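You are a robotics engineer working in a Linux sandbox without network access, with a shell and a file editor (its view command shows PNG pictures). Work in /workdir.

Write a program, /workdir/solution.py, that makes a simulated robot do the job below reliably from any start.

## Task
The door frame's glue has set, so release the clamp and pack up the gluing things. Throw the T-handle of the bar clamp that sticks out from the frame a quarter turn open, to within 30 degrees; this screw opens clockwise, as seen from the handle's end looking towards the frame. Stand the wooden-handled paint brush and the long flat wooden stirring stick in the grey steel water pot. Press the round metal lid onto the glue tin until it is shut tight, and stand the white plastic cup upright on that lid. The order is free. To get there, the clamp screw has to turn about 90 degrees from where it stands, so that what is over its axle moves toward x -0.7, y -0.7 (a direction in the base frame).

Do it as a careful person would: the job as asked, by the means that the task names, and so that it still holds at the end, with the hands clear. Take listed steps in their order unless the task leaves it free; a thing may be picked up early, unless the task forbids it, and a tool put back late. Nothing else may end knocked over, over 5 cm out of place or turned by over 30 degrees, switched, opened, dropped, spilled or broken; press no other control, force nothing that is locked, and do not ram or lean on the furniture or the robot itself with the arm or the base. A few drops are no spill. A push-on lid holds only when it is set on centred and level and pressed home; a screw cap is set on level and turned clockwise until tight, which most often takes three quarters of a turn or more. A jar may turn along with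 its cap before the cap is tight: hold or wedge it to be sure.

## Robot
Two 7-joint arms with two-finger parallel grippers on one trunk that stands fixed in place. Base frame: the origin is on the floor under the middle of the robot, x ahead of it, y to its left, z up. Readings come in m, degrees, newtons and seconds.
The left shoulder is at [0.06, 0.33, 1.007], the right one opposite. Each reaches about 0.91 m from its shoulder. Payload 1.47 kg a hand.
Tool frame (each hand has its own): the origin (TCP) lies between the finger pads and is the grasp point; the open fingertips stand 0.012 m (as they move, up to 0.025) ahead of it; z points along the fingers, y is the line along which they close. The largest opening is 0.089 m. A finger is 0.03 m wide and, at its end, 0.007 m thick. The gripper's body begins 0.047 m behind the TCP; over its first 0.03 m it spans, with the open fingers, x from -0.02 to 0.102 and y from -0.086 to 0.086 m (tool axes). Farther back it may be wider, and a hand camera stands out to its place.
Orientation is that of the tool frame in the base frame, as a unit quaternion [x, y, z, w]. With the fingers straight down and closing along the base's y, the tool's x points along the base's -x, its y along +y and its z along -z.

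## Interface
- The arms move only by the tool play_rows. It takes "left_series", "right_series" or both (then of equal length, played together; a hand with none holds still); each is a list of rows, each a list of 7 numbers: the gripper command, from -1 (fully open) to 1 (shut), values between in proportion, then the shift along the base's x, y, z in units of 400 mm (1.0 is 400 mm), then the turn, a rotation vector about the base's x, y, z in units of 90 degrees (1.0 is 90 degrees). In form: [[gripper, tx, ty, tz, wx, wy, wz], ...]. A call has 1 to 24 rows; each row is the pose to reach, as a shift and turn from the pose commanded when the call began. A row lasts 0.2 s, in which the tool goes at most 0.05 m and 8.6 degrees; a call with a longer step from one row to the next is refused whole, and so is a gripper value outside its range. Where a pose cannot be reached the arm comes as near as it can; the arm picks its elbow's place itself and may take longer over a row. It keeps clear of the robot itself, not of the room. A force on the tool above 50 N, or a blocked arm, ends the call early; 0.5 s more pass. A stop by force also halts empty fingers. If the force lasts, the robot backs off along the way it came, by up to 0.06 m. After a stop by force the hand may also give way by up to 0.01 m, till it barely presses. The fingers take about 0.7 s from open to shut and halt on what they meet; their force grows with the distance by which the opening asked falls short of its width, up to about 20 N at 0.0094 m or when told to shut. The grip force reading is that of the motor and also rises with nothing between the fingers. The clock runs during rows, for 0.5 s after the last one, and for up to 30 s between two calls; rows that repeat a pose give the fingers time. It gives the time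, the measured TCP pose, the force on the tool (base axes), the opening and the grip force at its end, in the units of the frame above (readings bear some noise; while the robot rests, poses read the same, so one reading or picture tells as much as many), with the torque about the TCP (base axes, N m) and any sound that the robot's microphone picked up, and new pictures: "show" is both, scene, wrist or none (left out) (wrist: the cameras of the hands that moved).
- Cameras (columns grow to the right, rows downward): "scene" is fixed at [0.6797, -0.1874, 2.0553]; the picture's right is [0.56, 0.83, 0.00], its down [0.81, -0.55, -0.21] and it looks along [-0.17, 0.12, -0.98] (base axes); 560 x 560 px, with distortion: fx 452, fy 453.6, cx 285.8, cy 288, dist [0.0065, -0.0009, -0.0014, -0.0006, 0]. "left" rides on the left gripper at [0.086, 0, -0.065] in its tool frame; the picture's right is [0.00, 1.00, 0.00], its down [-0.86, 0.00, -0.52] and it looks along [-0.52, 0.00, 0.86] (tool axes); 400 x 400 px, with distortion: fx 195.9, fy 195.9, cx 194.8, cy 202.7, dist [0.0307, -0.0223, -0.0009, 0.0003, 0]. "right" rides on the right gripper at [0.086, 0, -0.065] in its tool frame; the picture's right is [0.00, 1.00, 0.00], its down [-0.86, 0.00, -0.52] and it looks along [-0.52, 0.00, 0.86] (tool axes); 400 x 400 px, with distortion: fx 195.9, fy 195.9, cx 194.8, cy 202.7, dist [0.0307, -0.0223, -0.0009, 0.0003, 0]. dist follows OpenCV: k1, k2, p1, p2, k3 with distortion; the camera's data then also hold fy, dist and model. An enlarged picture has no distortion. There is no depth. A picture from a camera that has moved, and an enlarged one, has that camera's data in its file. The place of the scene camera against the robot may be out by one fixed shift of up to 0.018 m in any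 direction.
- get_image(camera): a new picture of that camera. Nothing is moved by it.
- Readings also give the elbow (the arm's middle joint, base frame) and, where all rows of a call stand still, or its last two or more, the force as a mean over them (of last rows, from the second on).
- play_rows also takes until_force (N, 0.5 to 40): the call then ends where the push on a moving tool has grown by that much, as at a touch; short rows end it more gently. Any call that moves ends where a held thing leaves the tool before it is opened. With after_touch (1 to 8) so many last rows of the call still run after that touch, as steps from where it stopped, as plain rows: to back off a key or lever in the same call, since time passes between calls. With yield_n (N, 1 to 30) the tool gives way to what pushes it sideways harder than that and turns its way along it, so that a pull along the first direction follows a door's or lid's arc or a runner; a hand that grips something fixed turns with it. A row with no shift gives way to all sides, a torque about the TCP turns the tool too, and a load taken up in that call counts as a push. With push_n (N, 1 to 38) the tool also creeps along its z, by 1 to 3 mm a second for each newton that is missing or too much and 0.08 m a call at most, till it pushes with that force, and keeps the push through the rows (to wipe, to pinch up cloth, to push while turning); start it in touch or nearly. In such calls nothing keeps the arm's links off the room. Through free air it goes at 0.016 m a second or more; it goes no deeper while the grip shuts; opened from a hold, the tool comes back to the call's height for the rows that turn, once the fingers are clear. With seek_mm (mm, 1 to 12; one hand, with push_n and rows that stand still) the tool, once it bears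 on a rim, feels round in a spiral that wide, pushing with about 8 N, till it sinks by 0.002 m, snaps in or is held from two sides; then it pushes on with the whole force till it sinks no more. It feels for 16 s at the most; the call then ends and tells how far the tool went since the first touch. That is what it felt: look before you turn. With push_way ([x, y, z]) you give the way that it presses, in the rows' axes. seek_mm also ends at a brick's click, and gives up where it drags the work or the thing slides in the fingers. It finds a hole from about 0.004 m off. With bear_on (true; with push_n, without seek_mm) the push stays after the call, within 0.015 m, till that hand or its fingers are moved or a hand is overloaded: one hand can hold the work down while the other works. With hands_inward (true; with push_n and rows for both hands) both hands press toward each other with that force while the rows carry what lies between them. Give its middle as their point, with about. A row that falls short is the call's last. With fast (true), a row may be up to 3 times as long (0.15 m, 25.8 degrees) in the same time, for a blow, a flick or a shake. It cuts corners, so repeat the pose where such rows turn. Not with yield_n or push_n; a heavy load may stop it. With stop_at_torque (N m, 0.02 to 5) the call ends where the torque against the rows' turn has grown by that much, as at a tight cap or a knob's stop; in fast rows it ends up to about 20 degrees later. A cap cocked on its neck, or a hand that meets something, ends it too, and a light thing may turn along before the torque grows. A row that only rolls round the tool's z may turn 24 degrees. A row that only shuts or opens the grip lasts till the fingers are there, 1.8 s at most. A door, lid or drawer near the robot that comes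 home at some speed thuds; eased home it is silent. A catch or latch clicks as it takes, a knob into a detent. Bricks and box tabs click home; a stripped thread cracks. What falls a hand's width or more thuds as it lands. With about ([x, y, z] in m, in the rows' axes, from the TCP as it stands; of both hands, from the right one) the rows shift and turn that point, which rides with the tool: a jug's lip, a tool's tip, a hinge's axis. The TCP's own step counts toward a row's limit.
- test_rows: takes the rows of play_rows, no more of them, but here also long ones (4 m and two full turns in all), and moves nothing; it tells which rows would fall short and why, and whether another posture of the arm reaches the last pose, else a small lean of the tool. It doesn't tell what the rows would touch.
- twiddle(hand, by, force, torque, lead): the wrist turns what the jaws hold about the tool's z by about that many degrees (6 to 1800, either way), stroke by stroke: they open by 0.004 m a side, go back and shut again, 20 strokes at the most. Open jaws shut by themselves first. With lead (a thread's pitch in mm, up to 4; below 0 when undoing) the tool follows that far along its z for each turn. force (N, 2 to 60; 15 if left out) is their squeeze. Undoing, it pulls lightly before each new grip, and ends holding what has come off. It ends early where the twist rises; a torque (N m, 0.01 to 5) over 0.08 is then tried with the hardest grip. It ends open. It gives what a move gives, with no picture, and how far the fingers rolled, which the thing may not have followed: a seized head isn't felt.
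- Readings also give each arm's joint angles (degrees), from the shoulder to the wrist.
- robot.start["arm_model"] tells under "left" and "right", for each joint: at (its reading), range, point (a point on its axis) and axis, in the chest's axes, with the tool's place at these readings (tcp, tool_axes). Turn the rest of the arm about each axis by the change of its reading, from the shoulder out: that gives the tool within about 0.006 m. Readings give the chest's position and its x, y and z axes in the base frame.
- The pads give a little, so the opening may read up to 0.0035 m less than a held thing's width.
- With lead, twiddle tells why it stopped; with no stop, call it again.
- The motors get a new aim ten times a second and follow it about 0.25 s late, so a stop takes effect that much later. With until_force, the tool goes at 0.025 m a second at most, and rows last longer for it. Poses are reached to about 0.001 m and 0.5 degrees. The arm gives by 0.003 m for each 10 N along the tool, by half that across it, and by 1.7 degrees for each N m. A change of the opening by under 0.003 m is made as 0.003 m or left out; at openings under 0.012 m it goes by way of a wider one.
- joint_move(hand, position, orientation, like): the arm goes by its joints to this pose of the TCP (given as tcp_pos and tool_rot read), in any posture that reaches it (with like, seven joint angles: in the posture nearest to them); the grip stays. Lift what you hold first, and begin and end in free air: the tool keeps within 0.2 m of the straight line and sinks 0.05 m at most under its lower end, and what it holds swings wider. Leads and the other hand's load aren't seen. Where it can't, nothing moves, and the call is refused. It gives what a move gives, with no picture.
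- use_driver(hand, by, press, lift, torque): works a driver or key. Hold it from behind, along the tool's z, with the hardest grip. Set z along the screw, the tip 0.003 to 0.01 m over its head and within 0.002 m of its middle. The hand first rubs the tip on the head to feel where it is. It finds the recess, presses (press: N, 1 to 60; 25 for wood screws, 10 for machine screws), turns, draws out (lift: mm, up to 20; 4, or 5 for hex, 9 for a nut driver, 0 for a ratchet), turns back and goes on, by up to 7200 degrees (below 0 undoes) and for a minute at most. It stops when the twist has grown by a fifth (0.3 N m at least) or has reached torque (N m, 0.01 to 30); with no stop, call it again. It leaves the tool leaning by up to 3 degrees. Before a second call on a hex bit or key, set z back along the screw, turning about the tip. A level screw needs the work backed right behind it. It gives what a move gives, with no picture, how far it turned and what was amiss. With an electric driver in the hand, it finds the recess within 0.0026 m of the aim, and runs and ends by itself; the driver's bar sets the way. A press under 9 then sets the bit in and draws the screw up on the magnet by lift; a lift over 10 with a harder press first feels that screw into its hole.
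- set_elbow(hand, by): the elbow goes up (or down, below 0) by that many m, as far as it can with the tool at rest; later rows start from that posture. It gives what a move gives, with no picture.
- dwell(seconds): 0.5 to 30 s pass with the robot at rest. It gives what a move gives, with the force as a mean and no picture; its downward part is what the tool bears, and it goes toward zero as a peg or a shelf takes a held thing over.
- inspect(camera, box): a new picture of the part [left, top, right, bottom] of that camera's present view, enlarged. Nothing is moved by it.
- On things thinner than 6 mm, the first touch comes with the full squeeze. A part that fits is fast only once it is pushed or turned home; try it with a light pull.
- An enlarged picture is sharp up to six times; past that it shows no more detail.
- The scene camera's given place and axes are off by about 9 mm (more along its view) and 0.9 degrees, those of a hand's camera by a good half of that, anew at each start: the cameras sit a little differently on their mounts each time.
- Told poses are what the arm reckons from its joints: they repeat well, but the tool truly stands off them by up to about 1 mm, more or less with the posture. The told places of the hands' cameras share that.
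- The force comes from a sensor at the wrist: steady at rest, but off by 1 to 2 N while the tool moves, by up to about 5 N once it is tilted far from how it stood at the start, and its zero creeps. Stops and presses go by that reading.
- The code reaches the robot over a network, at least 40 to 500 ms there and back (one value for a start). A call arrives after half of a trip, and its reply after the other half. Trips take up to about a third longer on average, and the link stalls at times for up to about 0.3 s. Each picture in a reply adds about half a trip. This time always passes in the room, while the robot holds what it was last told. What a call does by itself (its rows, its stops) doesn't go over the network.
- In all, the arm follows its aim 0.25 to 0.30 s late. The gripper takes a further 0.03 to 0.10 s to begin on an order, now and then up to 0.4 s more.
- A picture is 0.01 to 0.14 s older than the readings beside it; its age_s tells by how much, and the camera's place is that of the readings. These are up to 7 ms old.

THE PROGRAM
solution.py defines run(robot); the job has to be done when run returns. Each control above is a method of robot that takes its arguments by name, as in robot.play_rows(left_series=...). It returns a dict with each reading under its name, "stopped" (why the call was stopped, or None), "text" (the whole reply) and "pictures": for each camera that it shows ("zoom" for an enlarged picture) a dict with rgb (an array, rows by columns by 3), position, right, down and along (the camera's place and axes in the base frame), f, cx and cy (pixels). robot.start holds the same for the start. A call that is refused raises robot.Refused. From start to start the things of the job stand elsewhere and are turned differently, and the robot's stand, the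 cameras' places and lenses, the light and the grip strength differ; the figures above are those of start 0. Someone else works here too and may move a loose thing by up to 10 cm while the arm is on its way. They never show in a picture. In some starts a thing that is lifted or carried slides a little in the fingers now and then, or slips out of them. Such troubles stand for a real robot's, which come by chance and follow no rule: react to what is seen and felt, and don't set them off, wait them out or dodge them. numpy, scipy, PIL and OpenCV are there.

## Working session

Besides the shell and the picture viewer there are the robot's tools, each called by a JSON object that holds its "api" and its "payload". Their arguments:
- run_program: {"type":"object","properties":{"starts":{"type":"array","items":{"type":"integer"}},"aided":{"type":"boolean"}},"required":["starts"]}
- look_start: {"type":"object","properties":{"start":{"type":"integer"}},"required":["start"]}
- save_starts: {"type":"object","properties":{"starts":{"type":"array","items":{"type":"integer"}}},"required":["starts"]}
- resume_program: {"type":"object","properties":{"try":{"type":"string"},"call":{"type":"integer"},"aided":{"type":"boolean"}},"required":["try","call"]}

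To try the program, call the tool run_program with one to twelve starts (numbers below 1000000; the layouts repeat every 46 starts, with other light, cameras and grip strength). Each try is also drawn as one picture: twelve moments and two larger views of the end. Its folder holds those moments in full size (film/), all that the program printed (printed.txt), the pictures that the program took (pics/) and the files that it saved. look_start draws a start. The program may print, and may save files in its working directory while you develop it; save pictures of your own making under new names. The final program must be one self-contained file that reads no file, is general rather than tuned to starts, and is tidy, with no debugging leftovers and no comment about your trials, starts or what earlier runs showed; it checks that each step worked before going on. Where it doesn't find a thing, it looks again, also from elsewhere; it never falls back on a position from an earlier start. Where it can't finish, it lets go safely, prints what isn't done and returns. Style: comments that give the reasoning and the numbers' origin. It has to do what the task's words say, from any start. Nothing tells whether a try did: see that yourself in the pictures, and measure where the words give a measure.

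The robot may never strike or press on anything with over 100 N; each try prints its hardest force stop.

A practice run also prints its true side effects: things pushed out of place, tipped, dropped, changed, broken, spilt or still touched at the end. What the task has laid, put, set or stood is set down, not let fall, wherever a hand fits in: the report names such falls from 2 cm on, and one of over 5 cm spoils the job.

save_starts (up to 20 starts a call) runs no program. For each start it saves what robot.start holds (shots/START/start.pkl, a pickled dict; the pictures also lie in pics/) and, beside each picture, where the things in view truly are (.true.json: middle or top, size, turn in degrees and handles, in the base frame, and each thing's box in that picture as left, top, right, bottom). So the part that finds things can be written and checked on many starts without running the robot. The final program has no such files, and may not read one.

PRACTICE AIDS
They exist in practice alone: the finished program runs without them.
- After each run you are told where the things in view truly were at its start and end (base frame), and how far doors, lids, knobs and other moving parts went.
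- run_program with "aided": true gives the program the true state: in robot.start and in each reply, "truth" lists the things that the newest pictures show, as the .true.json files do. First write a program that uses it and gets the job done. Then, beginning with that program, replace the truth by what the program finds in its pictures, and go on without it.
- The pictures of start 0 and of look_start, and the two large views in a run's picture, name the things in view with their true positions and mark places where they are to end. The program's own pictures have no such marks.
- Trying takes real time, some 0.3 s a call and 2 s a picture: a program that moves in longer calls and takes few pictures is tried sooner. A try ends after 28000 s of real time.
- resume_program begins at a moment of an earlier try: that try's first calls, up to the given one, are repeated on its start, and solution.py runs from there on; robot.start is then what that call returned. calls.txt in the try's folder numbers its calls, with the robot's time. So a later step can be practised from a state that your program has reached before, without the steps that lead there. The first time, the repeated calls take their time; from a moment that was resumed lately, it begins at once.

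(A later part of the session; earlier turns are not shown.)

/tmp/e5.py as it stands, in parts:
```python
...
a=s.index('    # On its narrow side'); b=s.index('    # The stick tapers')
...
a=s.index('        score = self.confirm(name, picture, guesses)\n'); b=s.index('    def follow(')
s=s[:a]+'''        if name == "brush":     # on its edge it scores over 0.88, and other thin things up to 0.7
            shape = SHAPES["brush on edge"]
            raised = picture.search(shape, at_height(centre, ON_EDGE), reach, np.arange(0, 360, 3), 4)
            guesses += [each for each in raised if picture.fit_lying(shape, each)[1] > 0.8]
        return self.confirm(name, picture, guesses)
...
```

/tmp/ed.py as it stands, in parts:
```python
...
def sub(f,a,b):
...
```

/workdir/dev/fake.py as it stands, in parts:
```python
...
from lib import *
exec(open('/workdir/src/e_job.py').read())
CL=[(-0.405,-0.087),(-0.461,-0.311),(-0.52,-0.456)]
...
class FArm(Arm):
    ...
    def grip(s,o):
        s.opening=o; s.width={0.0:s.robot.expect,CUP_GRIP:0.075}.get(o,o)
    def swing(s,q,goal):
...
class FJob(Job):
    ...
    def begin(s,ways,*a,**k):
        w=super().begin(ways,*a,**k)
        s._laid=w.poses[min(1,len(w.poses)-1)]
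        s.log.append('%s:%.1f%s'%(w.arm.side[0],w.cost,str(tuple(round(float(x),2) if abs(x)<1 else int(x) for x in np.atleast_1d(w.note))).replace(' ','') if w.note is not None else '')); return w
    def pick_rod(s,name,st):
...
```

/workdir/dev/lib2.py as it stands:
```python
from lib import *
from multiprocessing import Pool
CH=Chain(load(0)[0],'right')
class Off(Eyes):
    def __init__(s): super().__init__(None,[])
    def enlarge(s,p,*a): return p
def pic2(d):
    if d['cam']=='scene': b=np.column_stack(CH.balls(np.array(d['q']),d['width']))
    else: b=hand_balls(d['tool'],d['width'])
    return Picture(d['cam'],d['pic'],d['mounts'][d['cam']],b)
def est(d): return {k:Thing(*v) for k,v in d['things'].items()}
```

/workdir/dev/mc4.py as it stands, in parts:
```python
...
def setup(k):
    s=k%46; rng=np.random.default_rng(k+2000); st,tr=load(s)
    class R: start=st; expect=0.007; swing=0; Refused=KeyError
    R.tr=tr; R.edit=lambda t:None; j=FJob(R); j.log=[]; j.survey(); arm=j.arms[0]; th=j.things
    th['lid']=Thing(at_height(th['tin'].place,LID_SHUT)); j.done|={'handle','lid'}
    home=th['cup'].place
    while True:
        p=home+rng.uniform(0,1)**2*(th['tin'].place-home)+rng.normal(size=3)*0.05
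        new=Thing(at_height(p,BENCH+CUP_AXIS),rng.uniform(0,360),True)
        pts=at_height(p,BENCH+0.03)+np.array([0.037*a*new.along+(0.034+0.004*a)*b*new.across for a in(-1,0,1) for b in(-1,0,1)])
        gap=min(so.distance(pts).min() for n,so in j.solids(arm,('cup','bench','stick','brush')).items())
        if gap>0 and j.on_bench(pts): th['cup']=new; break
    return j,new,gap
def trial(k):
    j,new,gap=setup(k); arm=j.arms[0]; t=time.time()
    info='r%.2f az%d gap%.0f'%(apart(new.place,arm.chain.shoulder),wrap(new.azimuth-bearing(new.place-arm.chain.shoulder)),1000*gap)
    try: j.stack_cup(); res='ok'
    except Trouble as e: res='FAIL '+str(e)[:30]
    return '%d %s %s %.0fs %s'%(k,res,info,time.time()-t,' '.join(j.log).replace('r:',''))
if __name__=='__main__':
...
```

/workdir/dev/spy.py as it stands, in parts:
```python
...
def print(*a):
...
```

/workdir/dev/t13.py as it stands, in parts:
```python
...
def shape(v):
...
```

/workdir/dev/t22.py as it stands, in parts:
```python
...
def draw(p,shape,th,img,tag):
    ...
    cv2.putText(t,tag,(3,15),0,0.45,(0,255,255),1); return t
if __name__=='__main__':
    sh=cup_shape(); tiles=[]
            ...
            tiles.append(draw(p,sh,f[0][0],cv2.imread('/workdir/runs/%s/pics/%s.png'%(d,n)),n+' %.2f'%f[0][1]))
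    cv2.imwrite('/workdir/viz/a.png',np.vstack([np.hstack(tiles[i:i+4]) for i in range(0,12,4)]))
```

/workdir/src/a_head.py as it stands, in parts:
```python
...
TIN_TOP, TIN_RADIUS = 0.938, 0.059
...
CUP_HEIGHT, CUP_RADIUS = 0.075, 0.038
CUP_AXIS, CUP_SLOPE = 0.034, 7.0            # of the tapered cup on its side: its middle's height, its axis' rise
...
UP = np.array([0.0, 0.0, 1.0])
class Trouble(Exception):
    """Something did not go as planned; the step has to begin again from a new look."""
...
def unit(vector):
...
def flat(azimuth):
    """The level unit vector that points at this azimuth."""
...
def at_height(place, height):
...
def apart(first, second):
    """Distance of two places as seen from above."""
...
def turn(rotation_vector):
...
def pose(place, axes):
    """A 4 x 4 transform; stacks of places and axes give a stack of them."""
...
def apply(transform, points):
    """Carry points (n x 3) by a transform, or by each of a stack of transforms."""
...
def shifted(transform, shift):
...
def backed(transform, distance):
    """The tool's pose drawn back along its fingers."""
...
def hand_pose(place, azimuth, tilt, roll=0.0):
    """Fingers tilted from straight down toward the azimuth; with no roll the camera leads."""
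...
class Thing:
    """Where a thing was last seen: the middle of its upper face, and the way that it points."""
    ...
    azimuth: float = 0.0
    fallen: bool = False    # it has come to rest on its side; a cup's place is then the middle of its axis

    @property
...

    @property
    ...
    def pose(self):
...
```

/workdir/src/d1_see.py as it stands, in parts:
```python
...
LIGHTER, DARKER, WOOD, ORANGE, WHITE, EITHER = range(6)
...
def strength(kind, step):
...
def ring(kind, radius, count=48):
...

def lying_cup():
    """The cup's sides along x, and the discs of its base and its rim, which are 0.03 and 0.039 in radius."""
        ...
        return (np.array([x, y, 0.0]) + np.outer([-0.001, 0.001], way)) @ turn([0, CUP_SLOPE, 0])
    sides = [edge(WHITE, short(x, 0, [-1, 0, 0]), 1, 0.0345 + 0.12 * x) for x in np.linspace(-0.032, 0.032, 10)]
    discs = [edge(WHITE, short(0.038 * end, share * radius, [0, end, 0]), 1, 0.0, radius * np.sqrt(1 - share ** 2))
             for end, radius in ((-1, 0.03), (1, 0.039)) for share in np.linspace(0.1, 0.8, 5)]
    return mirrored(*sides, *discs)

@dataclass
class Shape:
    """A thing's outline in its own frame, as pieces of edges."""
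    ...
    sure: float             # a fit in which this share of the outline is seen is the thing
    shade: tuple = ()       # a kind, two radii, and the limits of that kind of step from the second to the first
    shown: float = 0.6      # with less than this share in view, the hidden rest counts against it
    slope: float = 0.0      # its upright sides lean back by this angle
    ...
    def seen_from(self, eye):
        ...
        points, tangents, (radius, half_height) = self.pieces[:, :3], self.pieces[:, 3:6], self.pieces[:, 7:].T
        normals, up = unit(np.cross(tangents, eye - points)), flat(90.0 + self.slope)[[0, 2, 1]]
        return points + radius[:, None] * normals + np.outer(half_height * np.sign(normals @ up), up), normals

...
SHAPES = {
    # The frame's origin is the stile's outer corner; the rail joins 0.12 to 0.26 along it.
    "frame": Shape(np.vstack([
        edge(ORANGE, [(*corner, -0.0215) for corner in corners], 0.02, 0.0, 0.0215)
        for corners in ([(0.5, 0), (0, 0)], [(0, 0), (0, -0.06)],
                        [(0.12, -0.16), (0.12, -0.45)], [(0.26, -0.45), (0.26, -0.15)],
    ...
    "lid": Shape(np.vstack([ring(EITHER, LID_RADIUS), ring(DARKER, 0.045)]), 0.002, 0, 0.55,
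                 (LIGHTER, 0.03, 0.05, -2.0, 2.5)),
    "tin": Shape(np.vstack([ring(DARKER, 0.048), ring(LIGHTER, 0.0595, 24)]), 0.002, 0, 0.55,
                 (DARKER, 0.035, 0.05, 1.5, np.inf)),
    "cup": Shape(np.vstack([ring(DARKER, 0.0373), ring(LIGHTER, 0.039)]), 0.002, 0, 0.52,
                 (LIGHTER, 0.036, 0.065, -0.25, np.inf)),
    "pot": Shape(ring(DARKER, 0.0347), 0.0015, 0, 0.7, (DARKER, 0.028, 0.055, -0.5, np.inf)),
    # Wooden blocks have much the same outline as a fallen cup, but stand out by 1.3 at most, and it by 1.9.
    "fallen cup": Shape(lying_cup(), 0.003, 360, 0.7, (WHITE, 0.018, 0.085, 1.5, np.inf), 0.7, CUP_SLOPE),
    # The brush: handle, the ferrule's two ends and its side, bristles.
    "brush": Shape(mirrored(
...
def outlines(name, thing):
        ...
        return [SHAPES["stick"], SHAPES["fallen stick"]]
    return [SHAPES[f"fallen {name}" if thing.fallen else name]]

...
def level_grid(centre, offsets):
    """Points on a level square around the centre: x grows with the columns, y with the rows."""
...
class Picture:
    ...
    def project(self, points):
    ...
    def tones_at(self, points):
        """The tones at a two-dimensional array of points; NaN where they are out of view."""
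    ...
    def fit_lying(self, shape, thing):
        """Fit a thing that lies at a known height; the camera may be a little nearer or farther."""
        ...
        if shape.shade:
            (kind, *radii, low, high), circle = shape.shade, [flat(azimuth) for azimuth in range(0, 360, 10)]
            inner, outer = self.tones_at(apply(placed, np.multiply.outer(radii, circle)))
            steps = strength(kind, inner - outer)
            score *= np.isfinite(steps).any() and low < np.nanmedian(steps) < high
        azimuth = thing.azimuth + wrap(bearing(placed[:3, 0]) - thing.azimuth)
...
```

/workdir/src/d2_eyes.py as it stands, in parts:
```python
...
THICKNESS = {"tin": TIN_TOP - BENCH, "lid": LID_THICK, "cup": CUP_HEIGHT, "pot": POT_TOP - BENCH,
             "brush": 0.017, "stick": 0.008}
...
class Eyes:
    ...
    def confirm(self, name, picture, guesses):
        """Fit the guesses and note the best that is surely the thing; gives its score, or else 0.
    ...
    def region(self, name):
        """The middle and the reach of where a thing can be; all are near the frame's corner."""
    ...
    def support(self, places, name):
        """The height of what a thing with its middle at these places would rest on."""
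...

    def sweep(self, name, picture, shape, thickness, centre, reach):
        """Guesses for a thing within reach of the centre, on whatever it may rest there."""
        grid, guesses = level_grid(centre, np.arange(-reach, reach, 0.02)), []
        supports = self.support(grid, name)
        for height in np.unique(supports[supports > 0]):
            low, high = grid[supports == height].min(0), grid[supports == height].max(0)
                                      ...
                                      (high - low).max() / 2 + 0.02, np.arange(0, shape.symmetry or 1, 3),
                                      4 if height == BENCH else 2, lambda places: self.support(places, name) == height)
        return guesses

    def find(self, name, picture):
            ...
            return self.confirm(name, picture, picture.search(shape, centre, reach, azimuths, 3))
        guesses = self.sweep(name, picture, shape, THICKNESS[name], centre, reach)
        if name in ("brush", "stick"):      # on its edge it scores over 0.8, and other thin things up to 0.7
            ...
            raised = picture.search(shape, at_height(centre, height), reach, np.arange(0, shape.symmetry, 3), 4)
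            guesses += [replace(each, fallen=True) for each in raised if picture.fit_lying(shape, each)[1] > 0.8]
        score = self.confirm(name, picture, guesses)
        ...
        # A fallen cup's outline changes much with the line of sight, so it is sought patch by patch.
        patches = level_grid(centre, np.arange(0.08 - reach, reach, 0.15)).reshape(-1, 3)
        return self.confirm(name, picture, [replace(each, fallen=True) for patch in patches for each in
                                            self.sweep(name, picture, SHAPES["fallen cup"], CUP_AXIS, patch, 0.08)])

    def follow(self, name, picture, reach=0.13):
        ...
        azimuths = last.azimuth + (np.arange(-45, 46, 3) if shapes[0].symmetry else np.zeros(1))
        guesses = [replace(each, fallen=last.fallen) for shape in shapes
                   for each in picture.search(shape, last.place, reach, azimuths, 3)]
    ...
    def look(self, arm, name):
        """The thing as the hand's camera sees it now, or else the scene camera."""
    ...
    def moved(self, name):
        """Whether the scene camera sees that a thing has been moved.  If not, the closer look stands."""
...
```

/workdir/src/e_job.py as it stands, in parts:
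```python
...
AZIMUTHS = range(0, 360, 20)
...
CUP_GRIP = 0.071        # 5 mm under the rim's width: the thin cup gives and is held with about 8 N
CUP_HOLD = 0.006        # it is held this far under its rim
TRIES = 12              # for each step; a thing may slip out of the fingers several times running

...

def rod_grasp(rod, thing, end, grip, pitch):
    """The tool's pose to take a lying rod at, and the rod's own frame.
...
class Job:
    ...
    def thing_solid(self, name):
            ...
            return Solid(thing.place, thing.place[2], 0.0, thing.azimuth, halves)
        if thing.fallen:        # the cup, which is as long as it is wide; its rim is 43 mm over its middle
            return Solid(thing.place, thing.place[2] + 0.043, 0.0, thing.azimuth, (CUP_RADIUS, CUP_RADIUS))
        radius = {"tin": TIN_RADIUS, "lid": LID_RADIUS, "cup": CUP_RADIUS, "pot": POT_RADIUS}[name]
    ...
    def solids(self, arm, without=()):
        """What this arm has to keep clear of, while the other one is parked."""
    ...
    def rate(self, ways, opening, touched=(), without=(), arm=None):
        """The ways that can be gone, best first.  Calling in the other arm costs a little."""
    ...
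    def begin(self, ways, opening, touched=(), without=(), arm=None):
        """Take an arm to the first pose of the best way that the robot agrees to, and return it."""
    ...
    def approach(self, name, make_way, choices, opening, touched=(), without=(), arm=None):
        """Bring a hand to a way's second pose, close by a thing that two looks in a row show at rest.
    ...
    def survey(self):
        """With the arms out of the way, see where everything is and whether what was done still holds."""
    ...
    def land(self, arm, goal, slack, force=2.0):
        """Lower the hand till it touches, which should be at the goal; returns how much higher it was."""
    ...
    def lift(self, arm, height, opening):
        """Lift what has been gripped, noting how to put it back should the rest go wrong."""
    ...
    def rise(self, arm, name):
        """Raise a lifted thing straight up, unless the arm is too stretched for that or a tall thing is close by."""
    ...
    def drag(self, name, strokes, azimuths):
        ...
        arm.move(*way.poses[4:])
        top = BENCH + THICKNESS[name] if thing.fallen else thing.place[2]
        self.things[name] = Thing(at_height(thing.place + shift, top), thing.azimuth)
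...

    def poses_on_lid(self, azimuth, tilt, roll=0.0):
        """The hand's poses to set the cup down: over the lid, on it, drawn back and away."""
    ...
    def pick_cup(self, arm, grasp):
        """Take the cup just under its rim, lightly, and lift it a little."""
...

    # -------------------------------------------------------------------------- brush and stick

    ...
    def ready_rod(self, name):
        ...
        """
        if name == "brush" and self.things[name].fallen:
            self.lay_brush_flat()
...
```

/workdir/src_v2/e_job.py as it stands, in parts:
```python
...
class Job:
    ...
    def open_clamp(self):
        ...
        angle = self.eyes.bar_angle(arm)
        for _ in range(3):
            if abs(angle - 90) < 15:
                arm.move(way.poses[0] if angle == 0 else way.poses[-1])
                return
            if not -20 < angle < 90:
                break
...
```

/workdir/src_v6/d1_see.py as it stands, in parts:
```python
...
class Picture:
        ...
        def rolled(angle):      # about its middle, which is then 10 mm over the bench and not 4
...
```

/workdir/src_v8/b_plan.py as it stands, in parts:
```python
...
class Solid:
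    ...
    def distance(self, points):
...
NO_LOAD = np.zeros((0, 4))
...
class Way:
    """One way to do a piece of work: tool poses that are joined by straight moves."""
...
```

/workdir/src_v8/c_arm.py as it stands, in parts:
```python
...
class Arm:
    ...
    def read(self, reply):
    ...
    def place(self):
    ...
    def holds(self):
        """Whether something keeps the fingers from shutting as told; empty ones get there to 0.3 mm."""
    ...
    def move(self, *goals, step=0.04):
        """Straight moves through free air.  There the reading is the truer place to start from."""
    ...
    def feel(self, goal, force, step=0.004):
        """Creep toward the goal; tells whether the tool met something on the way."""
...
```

```bash
cd /workdir; for s in 1018 1014 400 401 402 403 404 405 406 407 408 409; do echo "== $s"; sed -n '/DROP/,$p' runs/034_start$s/log.txt | grep -E "DROP|picked|cup err|cup not|begin side.*\(|^cup|survey \[" | grep -v "survey.*\[\]" | awk '{print substr($0,1,100)}' | head -19; done
```

```text
== 1018
DROP cup row 9 hand [ 0.59 -0.2   1.04] -> [0.795, -0.14, 0.838] 180 50.0
cup: test drop
    #159 scene cup not seen
    #162 scene cup not seen
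    #165 right cup not seen
    #166 right cup not seen
    #168 right cup not seen
    #171 right cup not seen
    #174 right cup not seen
    #177 right cup not seen
    #181 right cup not seen
    #184 right cup not seen
    #186 right cup not seen
    #189 right cup not seen
    #191 right cup not seen
    #194 right cup not seen
survey ['handle', 'lid'] ['cup']
== 1014
DROP cup row 4 hand [ 0.43 -0.76  0.99] -> [0.505, -0.826, 0.834] 83 54.0
cup: test drop
    #155 scene cup not seen
    #156 scene cup err 0.3 0.9 -58.0 az -25.9 s 0.95 WRONG
    begin side  right (20, 100, 0) 8.25 off 1
    #166 right cup err 1.0 1.3 -58.0 az -25.6 s 0.71 WRONG
    #170 right cup not seen
picked fallen w 0.0745
    #192 right cup not seen
    #194 scene cup err 1.2 0.9 0.0 az 0.0 s 0.67
    #199 scene cup err 1.1 0.9 0.0 az 0.0 s 0.66
== 400
DROP cup row 3 hand [ 0.81 -0.19  1.04] -> [0.784, -0.2, 0.838] 0 77.0
cup: test drop
    #159 scene cup err -0.8 -0.2 0.0 az 0.0 s 0.84
    begin side  right (0, 20, 0) 2.45 off 0
    #167 right cup err -0.5 -0.5 0.0 az 0.0 s 0.70
    #169 right cup err -0.4 -0.4 0.0 az 0.0 s 0.75
picked upright w 0.074
DROP cup row 10 hand [ 0.65 -0.28  1.04] -> [0.757, -0.114, 0.834] 83 -105.0
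cup: test drop
    #188 scene cup not seen
    #189 scene cup err 0.2 0.2 -49.0 az -16.8 s 0.98 WRONG
    begin side  right (30, 85, 0) 8.39 off 1
    #200 right cup err 0.9 1.6 -49.0 az -17.2 s 0.72 WRONG
    #202 right cup not seen
    #204 scene cup err 0.2 0.3 -49.0 az -16.5 s 0.99 WRONG
picked fallen w 0.0748
    #227 right cup err -0.7 -1.4 0.0 az 0.0 s 0.67
    #232 scene cup err -0.1 -0.9 0.0 az 0.0 s 0.80
== 401
DROP cup row 4 hand [ 0.73 -0.25  0.99] -> [0.793, -0.246, 0.838] 0 -61.0
cup: test drop
    #151 scene cup err -0.2 -0.9 0.0 az 0.0 s 0.77
    begin side  right (40, 35, 0) 1.02 off 1
    #159 right cup err 0.3 -0.1 0.0 az 0.0 s 0.56
    #161 right cup err -0.4 -0.5 0.0 az 0.0 s 0.63
picked upright w 0.0741
DROP cup row 6 hand [ 0.65 -0.21  1.04] -> [0.801, -0.264, 0.834] 83 94.0
cup: test drop
    #180 scene cup not seen
    #181 scene cup err -0.6 -1.6 -58.0 az 9.0 s 0.99 WRONG
    begin side  right (0, 100, 0) 4.5 off 1
    #191 right cup not seen
    #195 right cup not seen
picked fallen w 0.0745
    #218 right cup err 0.6 -3.9 0.0 az 0.0 s 0.69
    #223 scene cup err -1.3 -1.2 0.0 az 0.0 s 0.80
== 402
DROP cup row 6 hand [ 0.38 -0.67  1.04] -> [0.407, -0.661, 0.834] 83 -66.0
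cup: test drop
    #155 scene cup not seen
    #156 scene cup err 0.4 0.2 -58.0 az 14.4 s 1.00 WRONG
    begin side  right (20, 85, 0) 5.94 off 0
    #163 right cup err 0.7 2.8 -58.0 az 14.4 s 0.74 WRONG
    #165 right cup not seen
    #168 scene cup not seen
cup: the cup is not where it was
    #173 scene cup not seen
    #174 scene cup err 0.4 0.2 -58.0 az 14.4 s 1.00 WRONG
    begin side  right (20, 70, 180) 6.59 off 1
    #182 right cup err -0.8 -0.3 -58.0 az 14.6 s 0.94 WRONG
    #186 right cup not seen
picked fallen w 0.0735
    #205 right cup not seen
    #207 scene cup err -0.3 0.8 0.0 az 0.0 s 0.93
    #212 scene cup err -0.5 0.8 0.0 az 0.0 s 0.90
== 403
DROP cup row 2 hand [ 0.74 -0.28  0.98] -> [0.857, -0.28, 0.834] 84 62.0
cup: test drop
    #163 scene cup not seen
    #164 scene cup err -2.7 0.6 -54.0 az -25.2 s 1.00 WRONG
    begin side  right (30, 100, 0) 12.04 off 1
    #172 right cup err -2.0 1.7 -54.0 az -24.9 s 0.72 WRONG
    #174 right cup not seen
picked fallen w 0.0752
    #199 right cup err 0.8 -1.0 0.0 az 0.0 s 0.53
    #204 scene cup err -1.0 0.5 0.0 az 0.0 s 0.73
== 404
DROP cup row 2 hand [ 0.71 -0.15  1.  ] -> [0.825, -0.183, 0.834] 83 73.0
cup: test drop
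    #150 scene cup not seen
    #151 scene cup err -1.0 2.1 -43.0 az -17.0 s 0.99 WRONG
    begin side  right (20, 100, 0) 9.83 off 1
    #159 right cup err -0.8 1.7 -43.0 az -17.3 s 0.75 WRONG
    #163 right cup not seen
picked fallen w 0.0752
    #188 right cup err 0.4 -0.8 0.0 az 0.0 s 0.54
    #193 scene cup err -1.1 2.2 0.0 az 0.0 s 0.85
== 405
DROP cup row 10 hand [ 0.57 -0.28  1.04] -> [0.769, -0.191, 0.834] 83 118.0
cup: test drop
    #158 scene cup not seen
    #159 scene cup err -0.8 -0.5 -59.0 az 33.9 s 0.98 WRONG
    begin side  right (0, 100, 0) 3.77 off 0
    #167 right cup err -0.4 0.4 -59.0 az 33.9 s 0.80 WRONG
    #171 right cup not seen
picked fallen w 0.0745
    #192 right cup err 0.8 -2.9 0.0 az 0.0 s 0.73
    #197 scene cup err -0.2 -1.5 0.0 az 0.0 s 0.76
== 406
DROP cup row 6 hand [ 0.63 -0.21  1.04] -> [0.802, -0.157, 0.834] 83 -17.0
cup: test drop
    #151 scene cup not seen
    #152 scene cup err -1.9 -1.5 -49.0 az 106.5 s 0.99 WRONG
    begin side  right (-20, 85, 0) 6.28 off 1
    #162 right cup err -0.1 0.5 -49.0 az 106.2 s 0.74 WRONG
    #164 right cup not seen
    #167 scene cup not seen
cup: the cup is not where it was
    #173 scene cup not seen
    #174 scene cup err -1.9 -1.5 -49.0 az 106.5 s 0.99 WRONG
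    begin side  right (-20, 70, 180) 6.81 off 1
    #182 right cup err -2.6 -2.3 -49.0 az 106.5 s 0.94 WRONG
    #186 right cup not seen
picked fallen w 0.0752
    #206 right cup not seen
    #208 scene cup err -0.6 -0.8 0.0 az 0.0 s 0.86
    #213 scene cup err -0.7 -0.8 0.0 az 0.0 s 0.80
== 407
DROP cup row 4 hand [ 0.7  -0.29  1.01] -> [0.727, -0.303, 0.838] 0 -50.0
cup: test drop
    #149 scene cup err -1.1 -2.1 0.0 az 0.0 s 0.79
    begin side  right (40, 35, 0) 0.99 off 1
    #157 right cup err -0.6 -2.0 0.0 az 0.0 s 0.76
    #159 right cup err -0.6 -2.2 0.0 az 0.0 s 0.73
picked upright w 0.0752
DROP cup row 5 hand [ 0.64 -0.28  1.04] -> [0.818, -0.247, 0.834] 83 -113.0
cup: test drop
    #178 scene cup not seen
    #179 scene cup err -1.5 -1.4 -49.0 az 7.8 s 1.00 WRONG
cup: no way within reach
    #187 scene cup not seen
    #188 scene cup err -1.5 -1.4 -49.0 az 7.8 s 1.00 WRONG
cup: no way within reach
    #196 scene cup not seen
    #197 scene cup err -1.5 -1.4 -49.0 az 7.8 s 1.00 WRONG
cup: no way within reach
    #204 scene cup not seen
== 408
DROP cup row 3 hand [ 0.73 -0.19  1.02] -> [0.822, -0.274, 0.834] 83 64.0
cup: test drop
    #164 scene cup not seen
    #165 scene cup err 0.9 -0.3 -58.0 az -30.9 s 1.00 WRONG
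    begin side  right (10, 100, 0) 6.01 off 1
    #173 right cup err 1.7 -1.1 -58.0 az -30.8 s 0.81 WRONG
    #175 right cup err 2.8 0.7 -58.0 az -30.7 s 0.73 WRONG
picked fallen w 0.0745
    #196 right cup err -0.3 -0.3 0.0 az 0.0 s 0.57
    #203 scene cup err 1.1 -0.7 0.0 az 0.0 s 0.85
== 409
DROP cup row 11 hand [ 0.57 -0.18  1.04] -> [0.73, -0.193, 0.834] 83 -81.0
cup: test drop
    #167 scene cup not seen
    #168 scene cup err 1.6 -0.6 -58.0 az 4.1 s 0.99 WRONG
    begin side  right (0, 100, 0) 3.51 off 0
    #176 right cup err 2.1 -0.2 -58.0 az 4.0 s 0.77 WRONG
    #180 right cup err 1.7 -2.1 -58.0 az 3.8 s 0.72 WRONG
picked fallen w 0.0744
    #202 right cup err 0.9 0.6 0.0 az 0.0 s 0.54
    #209 scene cup err 0.6 -0.1 0.0 az 0.0 s 0.72
```

```bash
cd /workdir/dev; cat > t25.py <<'EOF'
from lib2 import *
from t22 import draw
import glob
L=[(1014,166),(1014,170),(400,202),(401,191),(401,195),(402,165),(402,186),(403,174),(404,163),(405,171),(406,164),(406,186)]
def get(s,n):
    d=P(glob.glob('/workdir/runs/034_start%d/L%03d_*.pkl'%(s,n))[0]); return d,pic2(d),Thing(*d['things']['cup'],True)
if __name__=='__main__':
  tiles=[]
  for s,n in L:
    d,p,th=get(s,n); x,sc=p.fit_lying(SHAPES['fallen cup'],th); x2,sc2=p.fit_lying(replace(SHAPES['fallen cup'],shade=()),th)
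    img=np.ascontiguousarray(d['pic']['rgb'][...,::-1]); img[np.isnan(p.tones[...,0])]//=2
    tiles.append(draw(p,SHAPES['fallen cup'],x,img,'%d %d %.2f %.2f'%(s,n,sc,sc2)))
  cv2.imwrite('/workdir/viz/a.png',np.vstack([np.hstack(tiles[i:i+4]) for i in range(0,12,4)]))
EOF
python3 t25.py
```

```text
(no output)
```

View /workdir/viz/a.png

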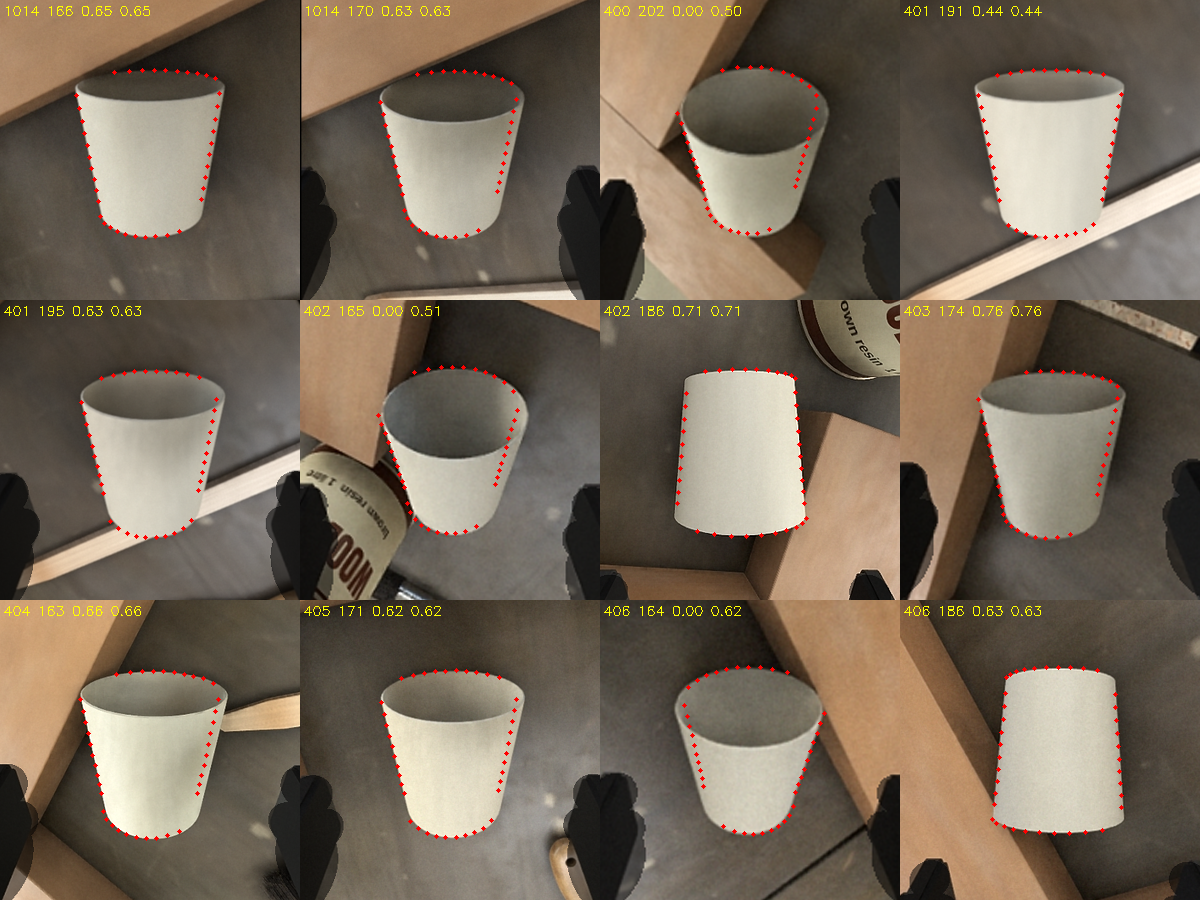

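```bash
cd /workdir; cat > /tmp/e2.py <<'EOF'
exec(open('/tmp/ed.py').read())
sub('d1_see.py','''        normals, up = unit(np.cross(tangents, eye - points)), flat(90.0 + self.slope)[[0, 2, 1]]
''','''        normals, up = np.cross(tangents, eye - points), turn([0, -self.slope, 0]) @ UP
        radius = radius * (1 + 0.5 * radius ** 2 / np.sum(normals ** 2, 1))     # from close by it looks thicker
        normals = unit(normals)
''')
sub('d1_see.py','''    shade: tuple = ()       # a kind, two radii, and the limits of that kind of step from the second to the first
''','''    shade: tuple = ()       # a kind of step, an inner and an outer circle (radius, height), and its limits there
''')
sub('d1_see.py','(LIGHTER, 0.03, 0.05, -2.0, 2.5)','(LIGHTER, (0.03, 0), (0.05, 0), -2.0, 2.5)')
sub('d1_see.py','(DARKER, 0.035, 0.05, 1.5, np.inf)','(DARKER, (0.035, 0), (0.05, 0), 1.5, np.inf)')
sub('d1_see.py','(LIGHTER, 0.036, 0.065, -0.25, np.inf)','(LIGHTER, (0.036, 0), (0.065, 0), -0.25, np.inf)')
sub('d1_see.py','(DARKER, 0.028, 0.055, -0.5, np.inf)','(DARKER, (0.028, 0), (0.055, 0), -0.5, np.inf)')
sub('d1_see.py','(WHITE, 0.018, 0.085, 1.5, np.inf)','(WHITE, (0.015, 0.03), (0.085, 0), 1.5, np.inf)')
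sub('d1_see.py','''            (kind, *radii, low, high), circle = shape.shade, [flat(azimuth) for azimuth in range(0, 360, 10)]
            inner, outer = self.tones_at(apply(placed, np.multiply.outer(radii, circle)))
            steps = strength(kind, inner - outer)
''','''            kind, *circles, low, high = shape.shade
            circles = [[radius * flat(azimuth) + height * UP for azimuth in range(0, 360, 10)]
                       for radius, height in circles]
            steps = strength(kind, np.subtract(*self.tones_at(apply(placed, np.array(circles)))))
''')
EOF
python3 /tmp/e2.py; cd dev; cat > t26.py <<'EOF'
from t25 import *
src=open('/workdir/src/d1_see.py').read(); f=src[src.index('def lying_cup'):src.index('@dataclass\nclass Shape')]
data=[get(*x) for x in L]
for a,b,c,r0,r1,sl in [(0.0345,0.12,0.038,0.03,0.039,7),(0.035,0.12,0.038,0.03,0.039,7),(0.0355,0.12,0.038,0.03,0.039,7),(0.0355,0.12,0.0375,0.031,0.04,7),(0.035,0.12,0.0375,0.031,0.039,7),(0.035,0.135,0.0375,0.03,0.04,7),(0.0355,0.12,0.037,0.031,0.04,7),(0.0355,0.11,0.0375,0.031,0.04,7),(0.036,0.12,0.0375,0.031,0.04,7)]:
    g=dict(globals()); exec(f.replace('0.0345 + 0.12','%f + %f'%(a,b)).replace('0.038 * end','%f * end'%c).replace('(-1, 0.03), (1, 0.039)','(-1,%f),(1,%f)'%(r0,r1)),g)
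    sh=replace(SHAPES['fallen cup'],pieces=g['lying_cup']()); sc=np.array([p.fit_lying(sh,th)[1] for d,p,th in data]); print(a,b,c,r0,r1,sc.round(2),sc.mean().round(3))
EOF
python3 t26.py
```

```text
0.0345 0.12 0.038 0.03 0.039 [0.81 0.62 0.6  0.75 0.61 0.6  0.95 0.65 0.65 0.68 0.58 0.96] 0.706
0.035 0.12 0.038 0.03 0.039 [0.96 0.85 0.64 0.87 0.85 0.67 0.96 0.89 0.89 0.82 0.78 0.98] 0.846
0.0355 0.12 0.038 0.03 0.039 [0.95 0.92 0.9  0.85 0.89 0.75 0.78 0.97 0.97 0.9  0.94 0.87] 0.891
0.0355 0.12 0.0375 0.031 0.04 [0.94 0.9  0.64 0.86 0.89 0.72 0.75 0.92 0.95 0.87 0.7  0.79] 0.827
0.035 0.12 0.0375 0.031 0.039 [0.94 0.78 0.63 0.87 0.81 0.65 0.89 0.75 0.83 0.74 0.67 0.93] 0.792
0.035 0.135 0.0375 0.03 0.04 [0.92 0.85 0.72 0.83 0.83 0.65 0.84 0.91 0.91 0.84 0.86 0.88] 0.837
0.0355 0.12 0.037 0.031 0.04 [0.79 0.92 0.83 0.66 0.89 0.74 0.72 0.96 0.94 0.87 0.93 0.73] 0.833
0.0355 0.11 0.0375 0.031 0.04 [0.93 0.9  0.67 0.85 0.89 0.71 0.75 0.91 0.94 0.87 0.72 0.77] 0.826
0.036 0.12 0.0375 0.031 0.04 [0.76 0.92 0.88 0.59 0.88 0.74 0.68 0.96 0.94 0.89 0.94 0.68] 0.822
```

```bash
cd /workdir; sed -i 's/1, 0.0345 + 0.12 \* x)/1, 0.0354 + 0.12 * x)/' src/d1_see.py; cd dev; cat > t27.py <<'EOF'
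from lib2 import *
from t22 import draw
import glob
fs=[f for f in sorted(glob.glob('/workdir/runs/034_start1018/L*.pkl')) if int(f.split('/L')[1][:3])>=156]
true=Thing(np.array([0.795,-0.14,0.875]))
if __name__=='__main__':
  tiles=[]; sh=Shape(np.vstack([ring(WHITE,0.03,12),ring(WHITE,0.039,12)-np.eye(9)[2]*0.075]),0.002,0,0.5)
  for f in fs:
    d=P(f); p=pic2(d); c=p.project(true.place)
    if (c>10).all() and (c<p.size-10).all(): tiles.append(draw(p,sh,true,np.ascontiguousarray(d['pic']['rgb'][...,::-1]),f.split('/')[-1][:14]))
  print(len(tiles)); tiles=(tiles+[0*tiles[0]]*8)[:8]
  cv2.imwrite('/workdir/viz/a.png',np.vstack([np.hstack(tiles[i:i+4]) for i in range(0,8,4)]))
EOF
python3 t27.py
```

```text
23
```

View /workdir/viz/a.png

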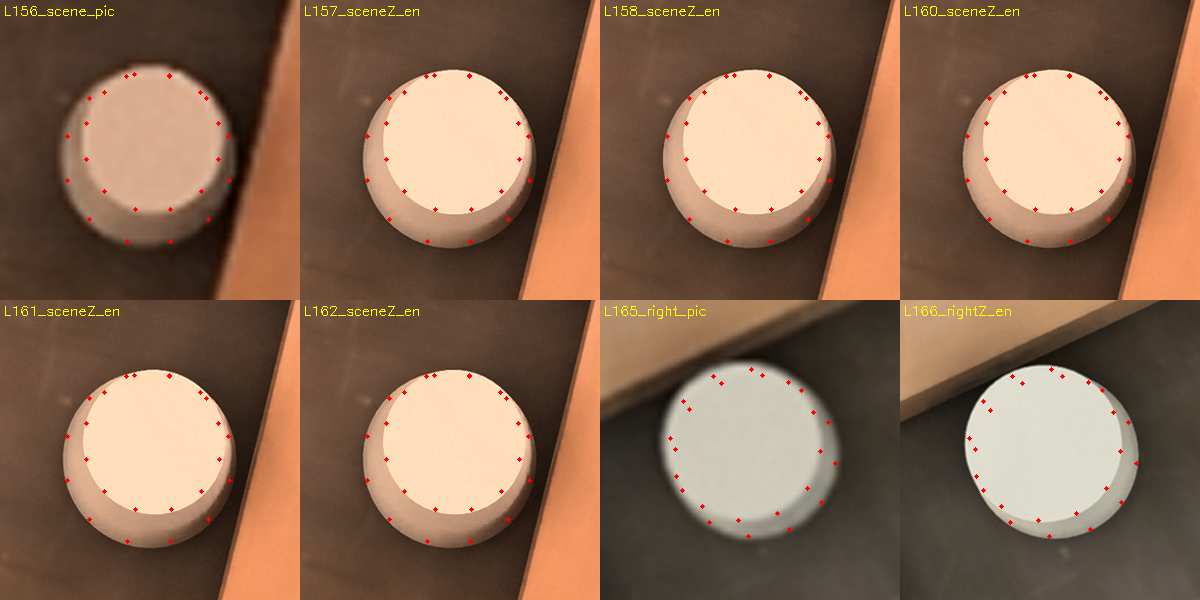

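```bash
cd /workdir; cat > /tmp/e2.py <<'EOF'
exec(open('/tmp/ed.py').read())
sub('a_head.py','''    fallen: bool = False    # it has come to rest on its side; a cup's place is then the middle of its axis
''','''    state: str = ""     # after a slip: "fallen" on its side, where a cup's place is on its axis, or "upturned"
''')
sub('d1_see.py','''    # The brush: handle, the''','''    "upturned cup": Shape(ring(LIGHTER, 0.0316), 0.002, 0, 0.7, (WHITE, (0.015, 0), (0.085, 0), 1.5, np.inf)),
    # The brush: handle, the''')
sub('d1_see.py','''    return [SHAPES[f"fallen {name}" if thing.fallen else name]]''','''    return [SHAPES[f"{thing.state} {name}".strip()]]''')
sub('d2_eyes.py','''    def sweep(self, name, picture, shape, thickness, centre, reach):
        """Guesses for a thing within reach of the centre, on whatever it may rest there."""
        grid, guesses = level_grid(centre, np.arange(-reach, reach, 0.02)), []
        supports = self.support(grid, name)
''','''    def sweep(self, name, picture, centre, reach, state=""):
        """Guesses for a thing within reach of the centre, on whatever it may rest there."""
        shape, thickness = SHAPES[f"{state} {name}".strip()], CUP_AXIS if state == "fallen" else THICKNESS[name]
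        grid, guesses = level_grid(centre, np.arange(-reach, reach, 0.02)), []
        supports = self.support(grid, name)
''')
sub('d2_eyes.py','''== height)
        return guesses
''','''== height)
        return [replace(guess, state=state) for guess in guesses]
''')
sub('d2_eyes.py','self.sweep(name, picture, shape, THICKNESS[name], centre, reach)','self.sweep(name, picture, centre, reach)')
sub('d2_eyes.py','[replace(each, fallen=True) for each in raised','[replace(each, state="fallen") for each in raised')
sub('d2_eyes.py','''        patches = level_grid(centre, np.arange(0.08 - reach, reach, 0.15)).reshape(-1, 3)
        return self.confirm(name, picture, [replace(each, fallen=True) for patch in patches for each in
                                            self.sweep(name, picture, SHAPES["fallen cup"], CUP_AXIS, patch, 0.08)])
''','''        guesses = self.sweep(name, picture, centre, reach, "upturned")
        for patch in level_grid(centre, np.arange(0.08 - reach, reach, 0.15)).reshape(-1, 3):
            guesses += self.sweep(name, picture, patch, 0.08, "fallen")
        return self.confirm(name, picture, guesses)
''')
sub('d2_eyes.py','replace(each, fallen=last.fallen)','replace(each, state=last.state)')
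sub('e_job.py','''        if thing.fallen:        # the cup, which is as long as it is wide; its rim is 43 mm over its middle
''','''        if thing.state == "fallen":     # the cup, which is as long as it is wide; its rim is 43 mm over its middle
''')
sub('e_job.py','if thing.fallen else thing.place[2]','if thing.state else thing.place[2]')
sub('e_job.py','self.things[name].fallen:','self.things[name].state:')
sub('e_job.py','''def rod_grasp(rod, thing, end, grip, pitch):''','''def cup_grasp(cup, azimuth, tilt, roll):
    """The tool's pose to hold the cup however it lies, from the angles that the hand would have if it stood.

    The hand stops 8 mm short of the axis, so that the lower finger clears the bench when it is rolled.
    """
    tipped = {"": 0.0, "fallen": 90.0 - CUP_SLOPE, "upturned": 180.0}[cup.state]
    middle = cup.place - (cup.state != "fallen") * CUP_HEIGHT / 2 * UP
    own = pose(middle, turn(cup.azimuth * UP) @ turn([0, tipped, 0]))
    return backed(own @ hand_pose((tilt < FROM_BASE) * (CUP_HEIGHT / 2 - CUP_HOLD) * UP, azimuth, tilt, roll), 0.008)


def rod_grasp(rod, thing, end, grip, pitch):''')
sub('e_job.py','''TRIES = 12 ''','''FROM_BASE = 120.0       # a hand tilted so far from the cup's axis only gets at its middle, 5 mm narrower
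TRIES = 12 ''')
s=open('/workdir/src/e_job.py').read()
a=s.index('    def poses_on_lid('); b=s.index('    # -------------------------------------------------------------------------- brush and stick')
s=s[:a]+'''    def pick_cup(self, arm, grasp, opening):
        """Take the cup lightly, and lift it a little."""
        if arm.feel(grasp, 2.5):
            raise Trouble("a finger met the cup's rim")
        arm.grip(opening)
        if not arm.holds() or arm.width > 0.08:
            raise Trouble("the fingers missed the cup")
        self.lift(arm, 0.03, FULL_OPEN)
        if self.eyes.moved("lid"):
            self.things["tin"] = Thing(at_height(self.things["lid"].place, TIN_TOP))
            raise Trouble("the tin has been moved")

    def fetch_standing_cup(self):
        """Carry the cup level to over the lid; gives the rest of the way, with the cup's end as its note."""
        def make_way(cup, azimuth, tilt, swing):
            grasp = hand_pose(cup.place - CUP_HOLD * UP, azimuth, tilt)
            placed = hand_pose(goal.place - CUP_HOLD * UP, azimuth + swing, tilt)
            over, lifted = shifted(placed, 0.025 * UP), shifted(grasp, 0.03 * UP)
            # A stretched arm cannot lift straight up, so a far cup comes nearer as it rises.
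            share = 1.0 - 0.2 / max(apart(cup.place, goal.place), 0.2)
            high = shifted(grasp, (over - grasp)[:3, 3] * [share, share, 1.0])
            return Way([backed(grasp, 0.13), backed(grasp, 0.07), grasp, lifted, high, over, placed,
                        backed(placed, 0.08), shifted(backed(placed, 0.1), 0.03 * UP)],
                       ((tilt - 35) / 20) ** 2 + abs(swing) / 120)

        goal = Thing(self.things["lid"].place + CUP_HEIGHT * UP)
        way = self.approach("cup", make_way, product(AZIMUTHS, (20, 35, 45, 55, 62), range(-120, 121, 30)),
                            FULL_OPEN, touched=("cup",))
        self.pick_cup(way.arm, way.poses[2], CUP_GRIP)
        way.arm.move(*way.poses[4:6], step=0.025)
        return replace(way, poses=way.poses[5:], note=goal)

    def spots_for_cup(self):
        """Where the cup could lie on its side in plain view, with room and easy to take, and the costs."""
        arm, frame = self.arms[0], self.things["frame"]
        grid = level_grid(self.eyes.region("cup")[0], np.arange(-0.3, 0.31, 0.03)).reshape(-1, 1, 3)
        grid = grid[self.on_bench(grid + 0.1 * frame.across) & np.isfinite(self.scene.tones_at(grid)).all((1, 2)), 0]
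        # An open finger is 0.07 m from the axis; 0.55 m from the shoulder the hand can be turned most freely.
        room = np.min([solid.distance(grid) for solid in self.solids(arm, ("cup", "bench")).values()], 0)
        costs = 60 * np.maximum(0.1 - room, 0) + [10 * abs(apart(place, arm.chain.shoulder) - 0.55) for place in grid]
        return [(costs[number], Thing(grid[number] + CUP_AXIS * UP, azimuth, "fallen"))
                for number in np.argsort(costs)[:8] for azimuth in range(0, 360, 45)]

    def fetch_fallen_cup(self):
        """Take a cup that has tipped over, and turn it upright over the lid; gives the rest of the way.

        If it can only be taken so that it cannot be stood up, it goes to a spot where it will lie handier.
        """
        def ways_down(goals, *style):
            held = np.linalg.inv(cup_grasp(Thing(np.zeros(3)), 0, *style))
            load = np.column_stack([apply(held, np.outer([-0.02, -0.05], UP)), [0.043, 0.037]])
            return [Way([shifted(placed, 0.055 * UP), placed, backed(placed, 0.08),
                         shifted(backed(placed, 0.1), 0.03 * UP)], cost, load, goal)
                    for cost, goal in goals for placed in [cup_grasp(goal, 0, *style)]]

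        def make_way(cup, azimuth, *style):
            grasp = cup_grasp(cup, azimuth, *style)
            lean = np.degrees(np.arccos(-grasp[2, 2].clip(-1, 1)))
            return Way([backed(grasp, 0.13), backed(grasp, 0.07), grasp, shifted(grasp, 0.03 * UP)],
                       styles[style][0] + (lean / 30) ** 2 + (40 * grasp[2, 1] / 10) ** 2)

        arm, styles, touched = self.arms[0], {}, ("lid", "tin", "bench")
        on_lid = [(0.0, Thing(self.things["lid"].place + CUP_HEIGHT * UP, azimuth)) for azimuth in AZIMUTHS]
        on_bench = [(8.0 + cost, spot) for cost, spot in self.spots_for_cup()]
        for tilt, roll in product(range(25, 146, 15), (0, 180)):
            ways = ways_down(on_lid * (tilt < FROM_BASE) + on_bench, tilt, roll)
            for best in self.rate(ways, FULL_OPEN, touched, ("cup",), arm)[:1]:
                styles[tilt, roll] = best.cost, ways
        azimuths = range(-30, 31, 10) if self.things["cup"].state == "fallen" else AZIMUTHS
        way = self.approach("cup", make_way, [(azimuth, *style) for azimuth in azimuths for style in styles],
                            FULL_OPEN, without=("cup",), arm=arm)
        self.pick_cup(arm, way.poses[2], CUP_GRIP - 0.005 * (way.note[1] >= FROM_BASE))
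        ways = styles[way.note[1:]][1]
        arm.load = ways[0].load
        self.rise(arm, "cup")
        return self.begin(ways, arm.opening, touched, ("cup",), arm)

    def stack_cup(self):
        """Set the cup down by feel on the middle of the lid."""
        def on_lid(cup):
            return cup.place[2] > TIN_TOP and not cup.state and apart(cup.place, self.things["lid"].place) < 0.02

        if on_lid(self.things["cup"]):
            return
        way = self.fetch_fallen_cup() if self.things["cup"].state else self.fetch_standing_cup()
        arm = way.arm
        self.land(arm, way.poses[1], 0.012, 1.5)
        arm.taken, arm.load = None, NO_LOAD
        arm.grip(FULL_OPEN)
        self.things["cup"] = way.note
        arm.move(backed(arm.pose, 0.08), step=0.02)
        if not on_lid(self.eyes.look(arm, "cup")):
            raise Trouble("the cup does not yet stand on the middle of the lid")
        arm.move(way.poses[3])

'''+s[b:]
s=s.replace("(40 * grasp[2, 1] / 10) ** 2","(4 * grasp[2, 1]) ** 2")
open('/workdir/src/e_job.py','w').write(s)
EOF
python3 /tmp/e2.py; cd dev
sed -i "s/new=Thing(at_height(p,BENCH+CUP_AXIS),rng.uniform(0,360),True)/new=Thing(at_height(p,BENCH+CUP_AXIS),rng.uniform(0,360),'fallen') if k<1000 else Thing(at_height(p,0.875),0,'upturned')/" mc4.py
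python3 - <<'EOF'
s=open('mc4.py').read()
s=s.replace("""    try: j.stack_cup(); res='ok'
    except Trouble as e: res='FAIL '+str(e)[:30]
""","""    for _ in range(3):
        try: j.stack_cup(); res='ok'; break
        except Trouble as e:
            res='FAIL '+str(e)[:30]; j.log.append('|'); j.survey()
""")
open('mc4.py','w').write(s)
s=open('fake.py').read()
s=s.replace("CUP_GRIP:0.075}","CUP_GRIP:0.075,CUP_GRIP-0.005:0.07}").replace("if w.note is not None else","if w.note is not None and not isinstance(w.note,Thing) else")
open('fake.py','w').write(s)
for f in('t25.py',):
    s=open(f).read(); open(f,'w').write(s.replace("['cup'],True)","['cup'],'fallen')"))
EOF
OMP_NUM_THREADS=1 python3 mc4.py 0 92 > /tmp/mc4.txt; grep -c ok /tmp/mc4.txt; grep -E "FAIL|\|" /tmp/mc4.txt;  OMP_NUM_THREADS=1 python3 mc4.py 1000 1030 > /tmp/mc5.txt; grep -c ok /tmp/mc5.txt; grep FAIL /tmp/mc5.txt; head -5 /tmp/mc5.txt
```

```text
84
4 FAIL no way within reach r0.71 az-174 gap43 5s | | |
19 FAIL no way within reach r0.90 az72 gap11 5s | | |
23 FAIL no way within reach r0.87 az-107 gap47 5s | | |
31 ok r0.84 az-9 gap32 4s 12.6(0.0,130,0.0) 8.6 | 1.2(0.0,85,0.0) 0.4
32 FAIL no way within reach r0.64 az32 gap0 5s | | |
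33 ok r0.85 az-31 gap14 4s 16.0(10,130,0.0) 9.7 | 1.1(0.0,85,0.0) 0.4
36 FAIL no way within reach r0.69 az49 gap0 6s | | |
37 FAIL no way within reach r0.49 az-110 gap7 6s | | |
50 FAIL no way within reach r0.68 az-147 gap24 6s | | |
54 FAIL no way within reach r0.59 az152 gap4 5s | | |
86 ok r0.72 az79 gap8 4s 15.1(-10,130,0.0) 9.3 | 1.7(0.0,85,0.0) 0.3
27
1003 FAIL no way within reach r0.85 az0 gap35 6s | | |
1008 FAIL no way within reach r0.51 az6 gap15 6s | | |
1016 FAIL no way within reach r0.66 az-11 gap14 6s | | |
1000 ok r0.51 az51 gap64 4s 11.6(140,145,0.0) 9.4 | 1.4(0.0,70,0.0) 0.4
1001 ok r0.72 az6 gap140 4s 12.7(200,145,0.0) 9.9 | 1.7(0.0,85,0.0) 0.3
1002 ok r0.71 az-12 gap43 4s 13.2(160,145,0.0) 9.6 | 1.3(0.0,85,0.0) 0.4
1003 FAIL no way within reach r0.85 az0 gap35 6s | | |
1004 ok r0.64 az-5 gap61 4s 13.1(120,145,0.0) 10.2 | 1.7(0.0,85,0.0) 0.3
```

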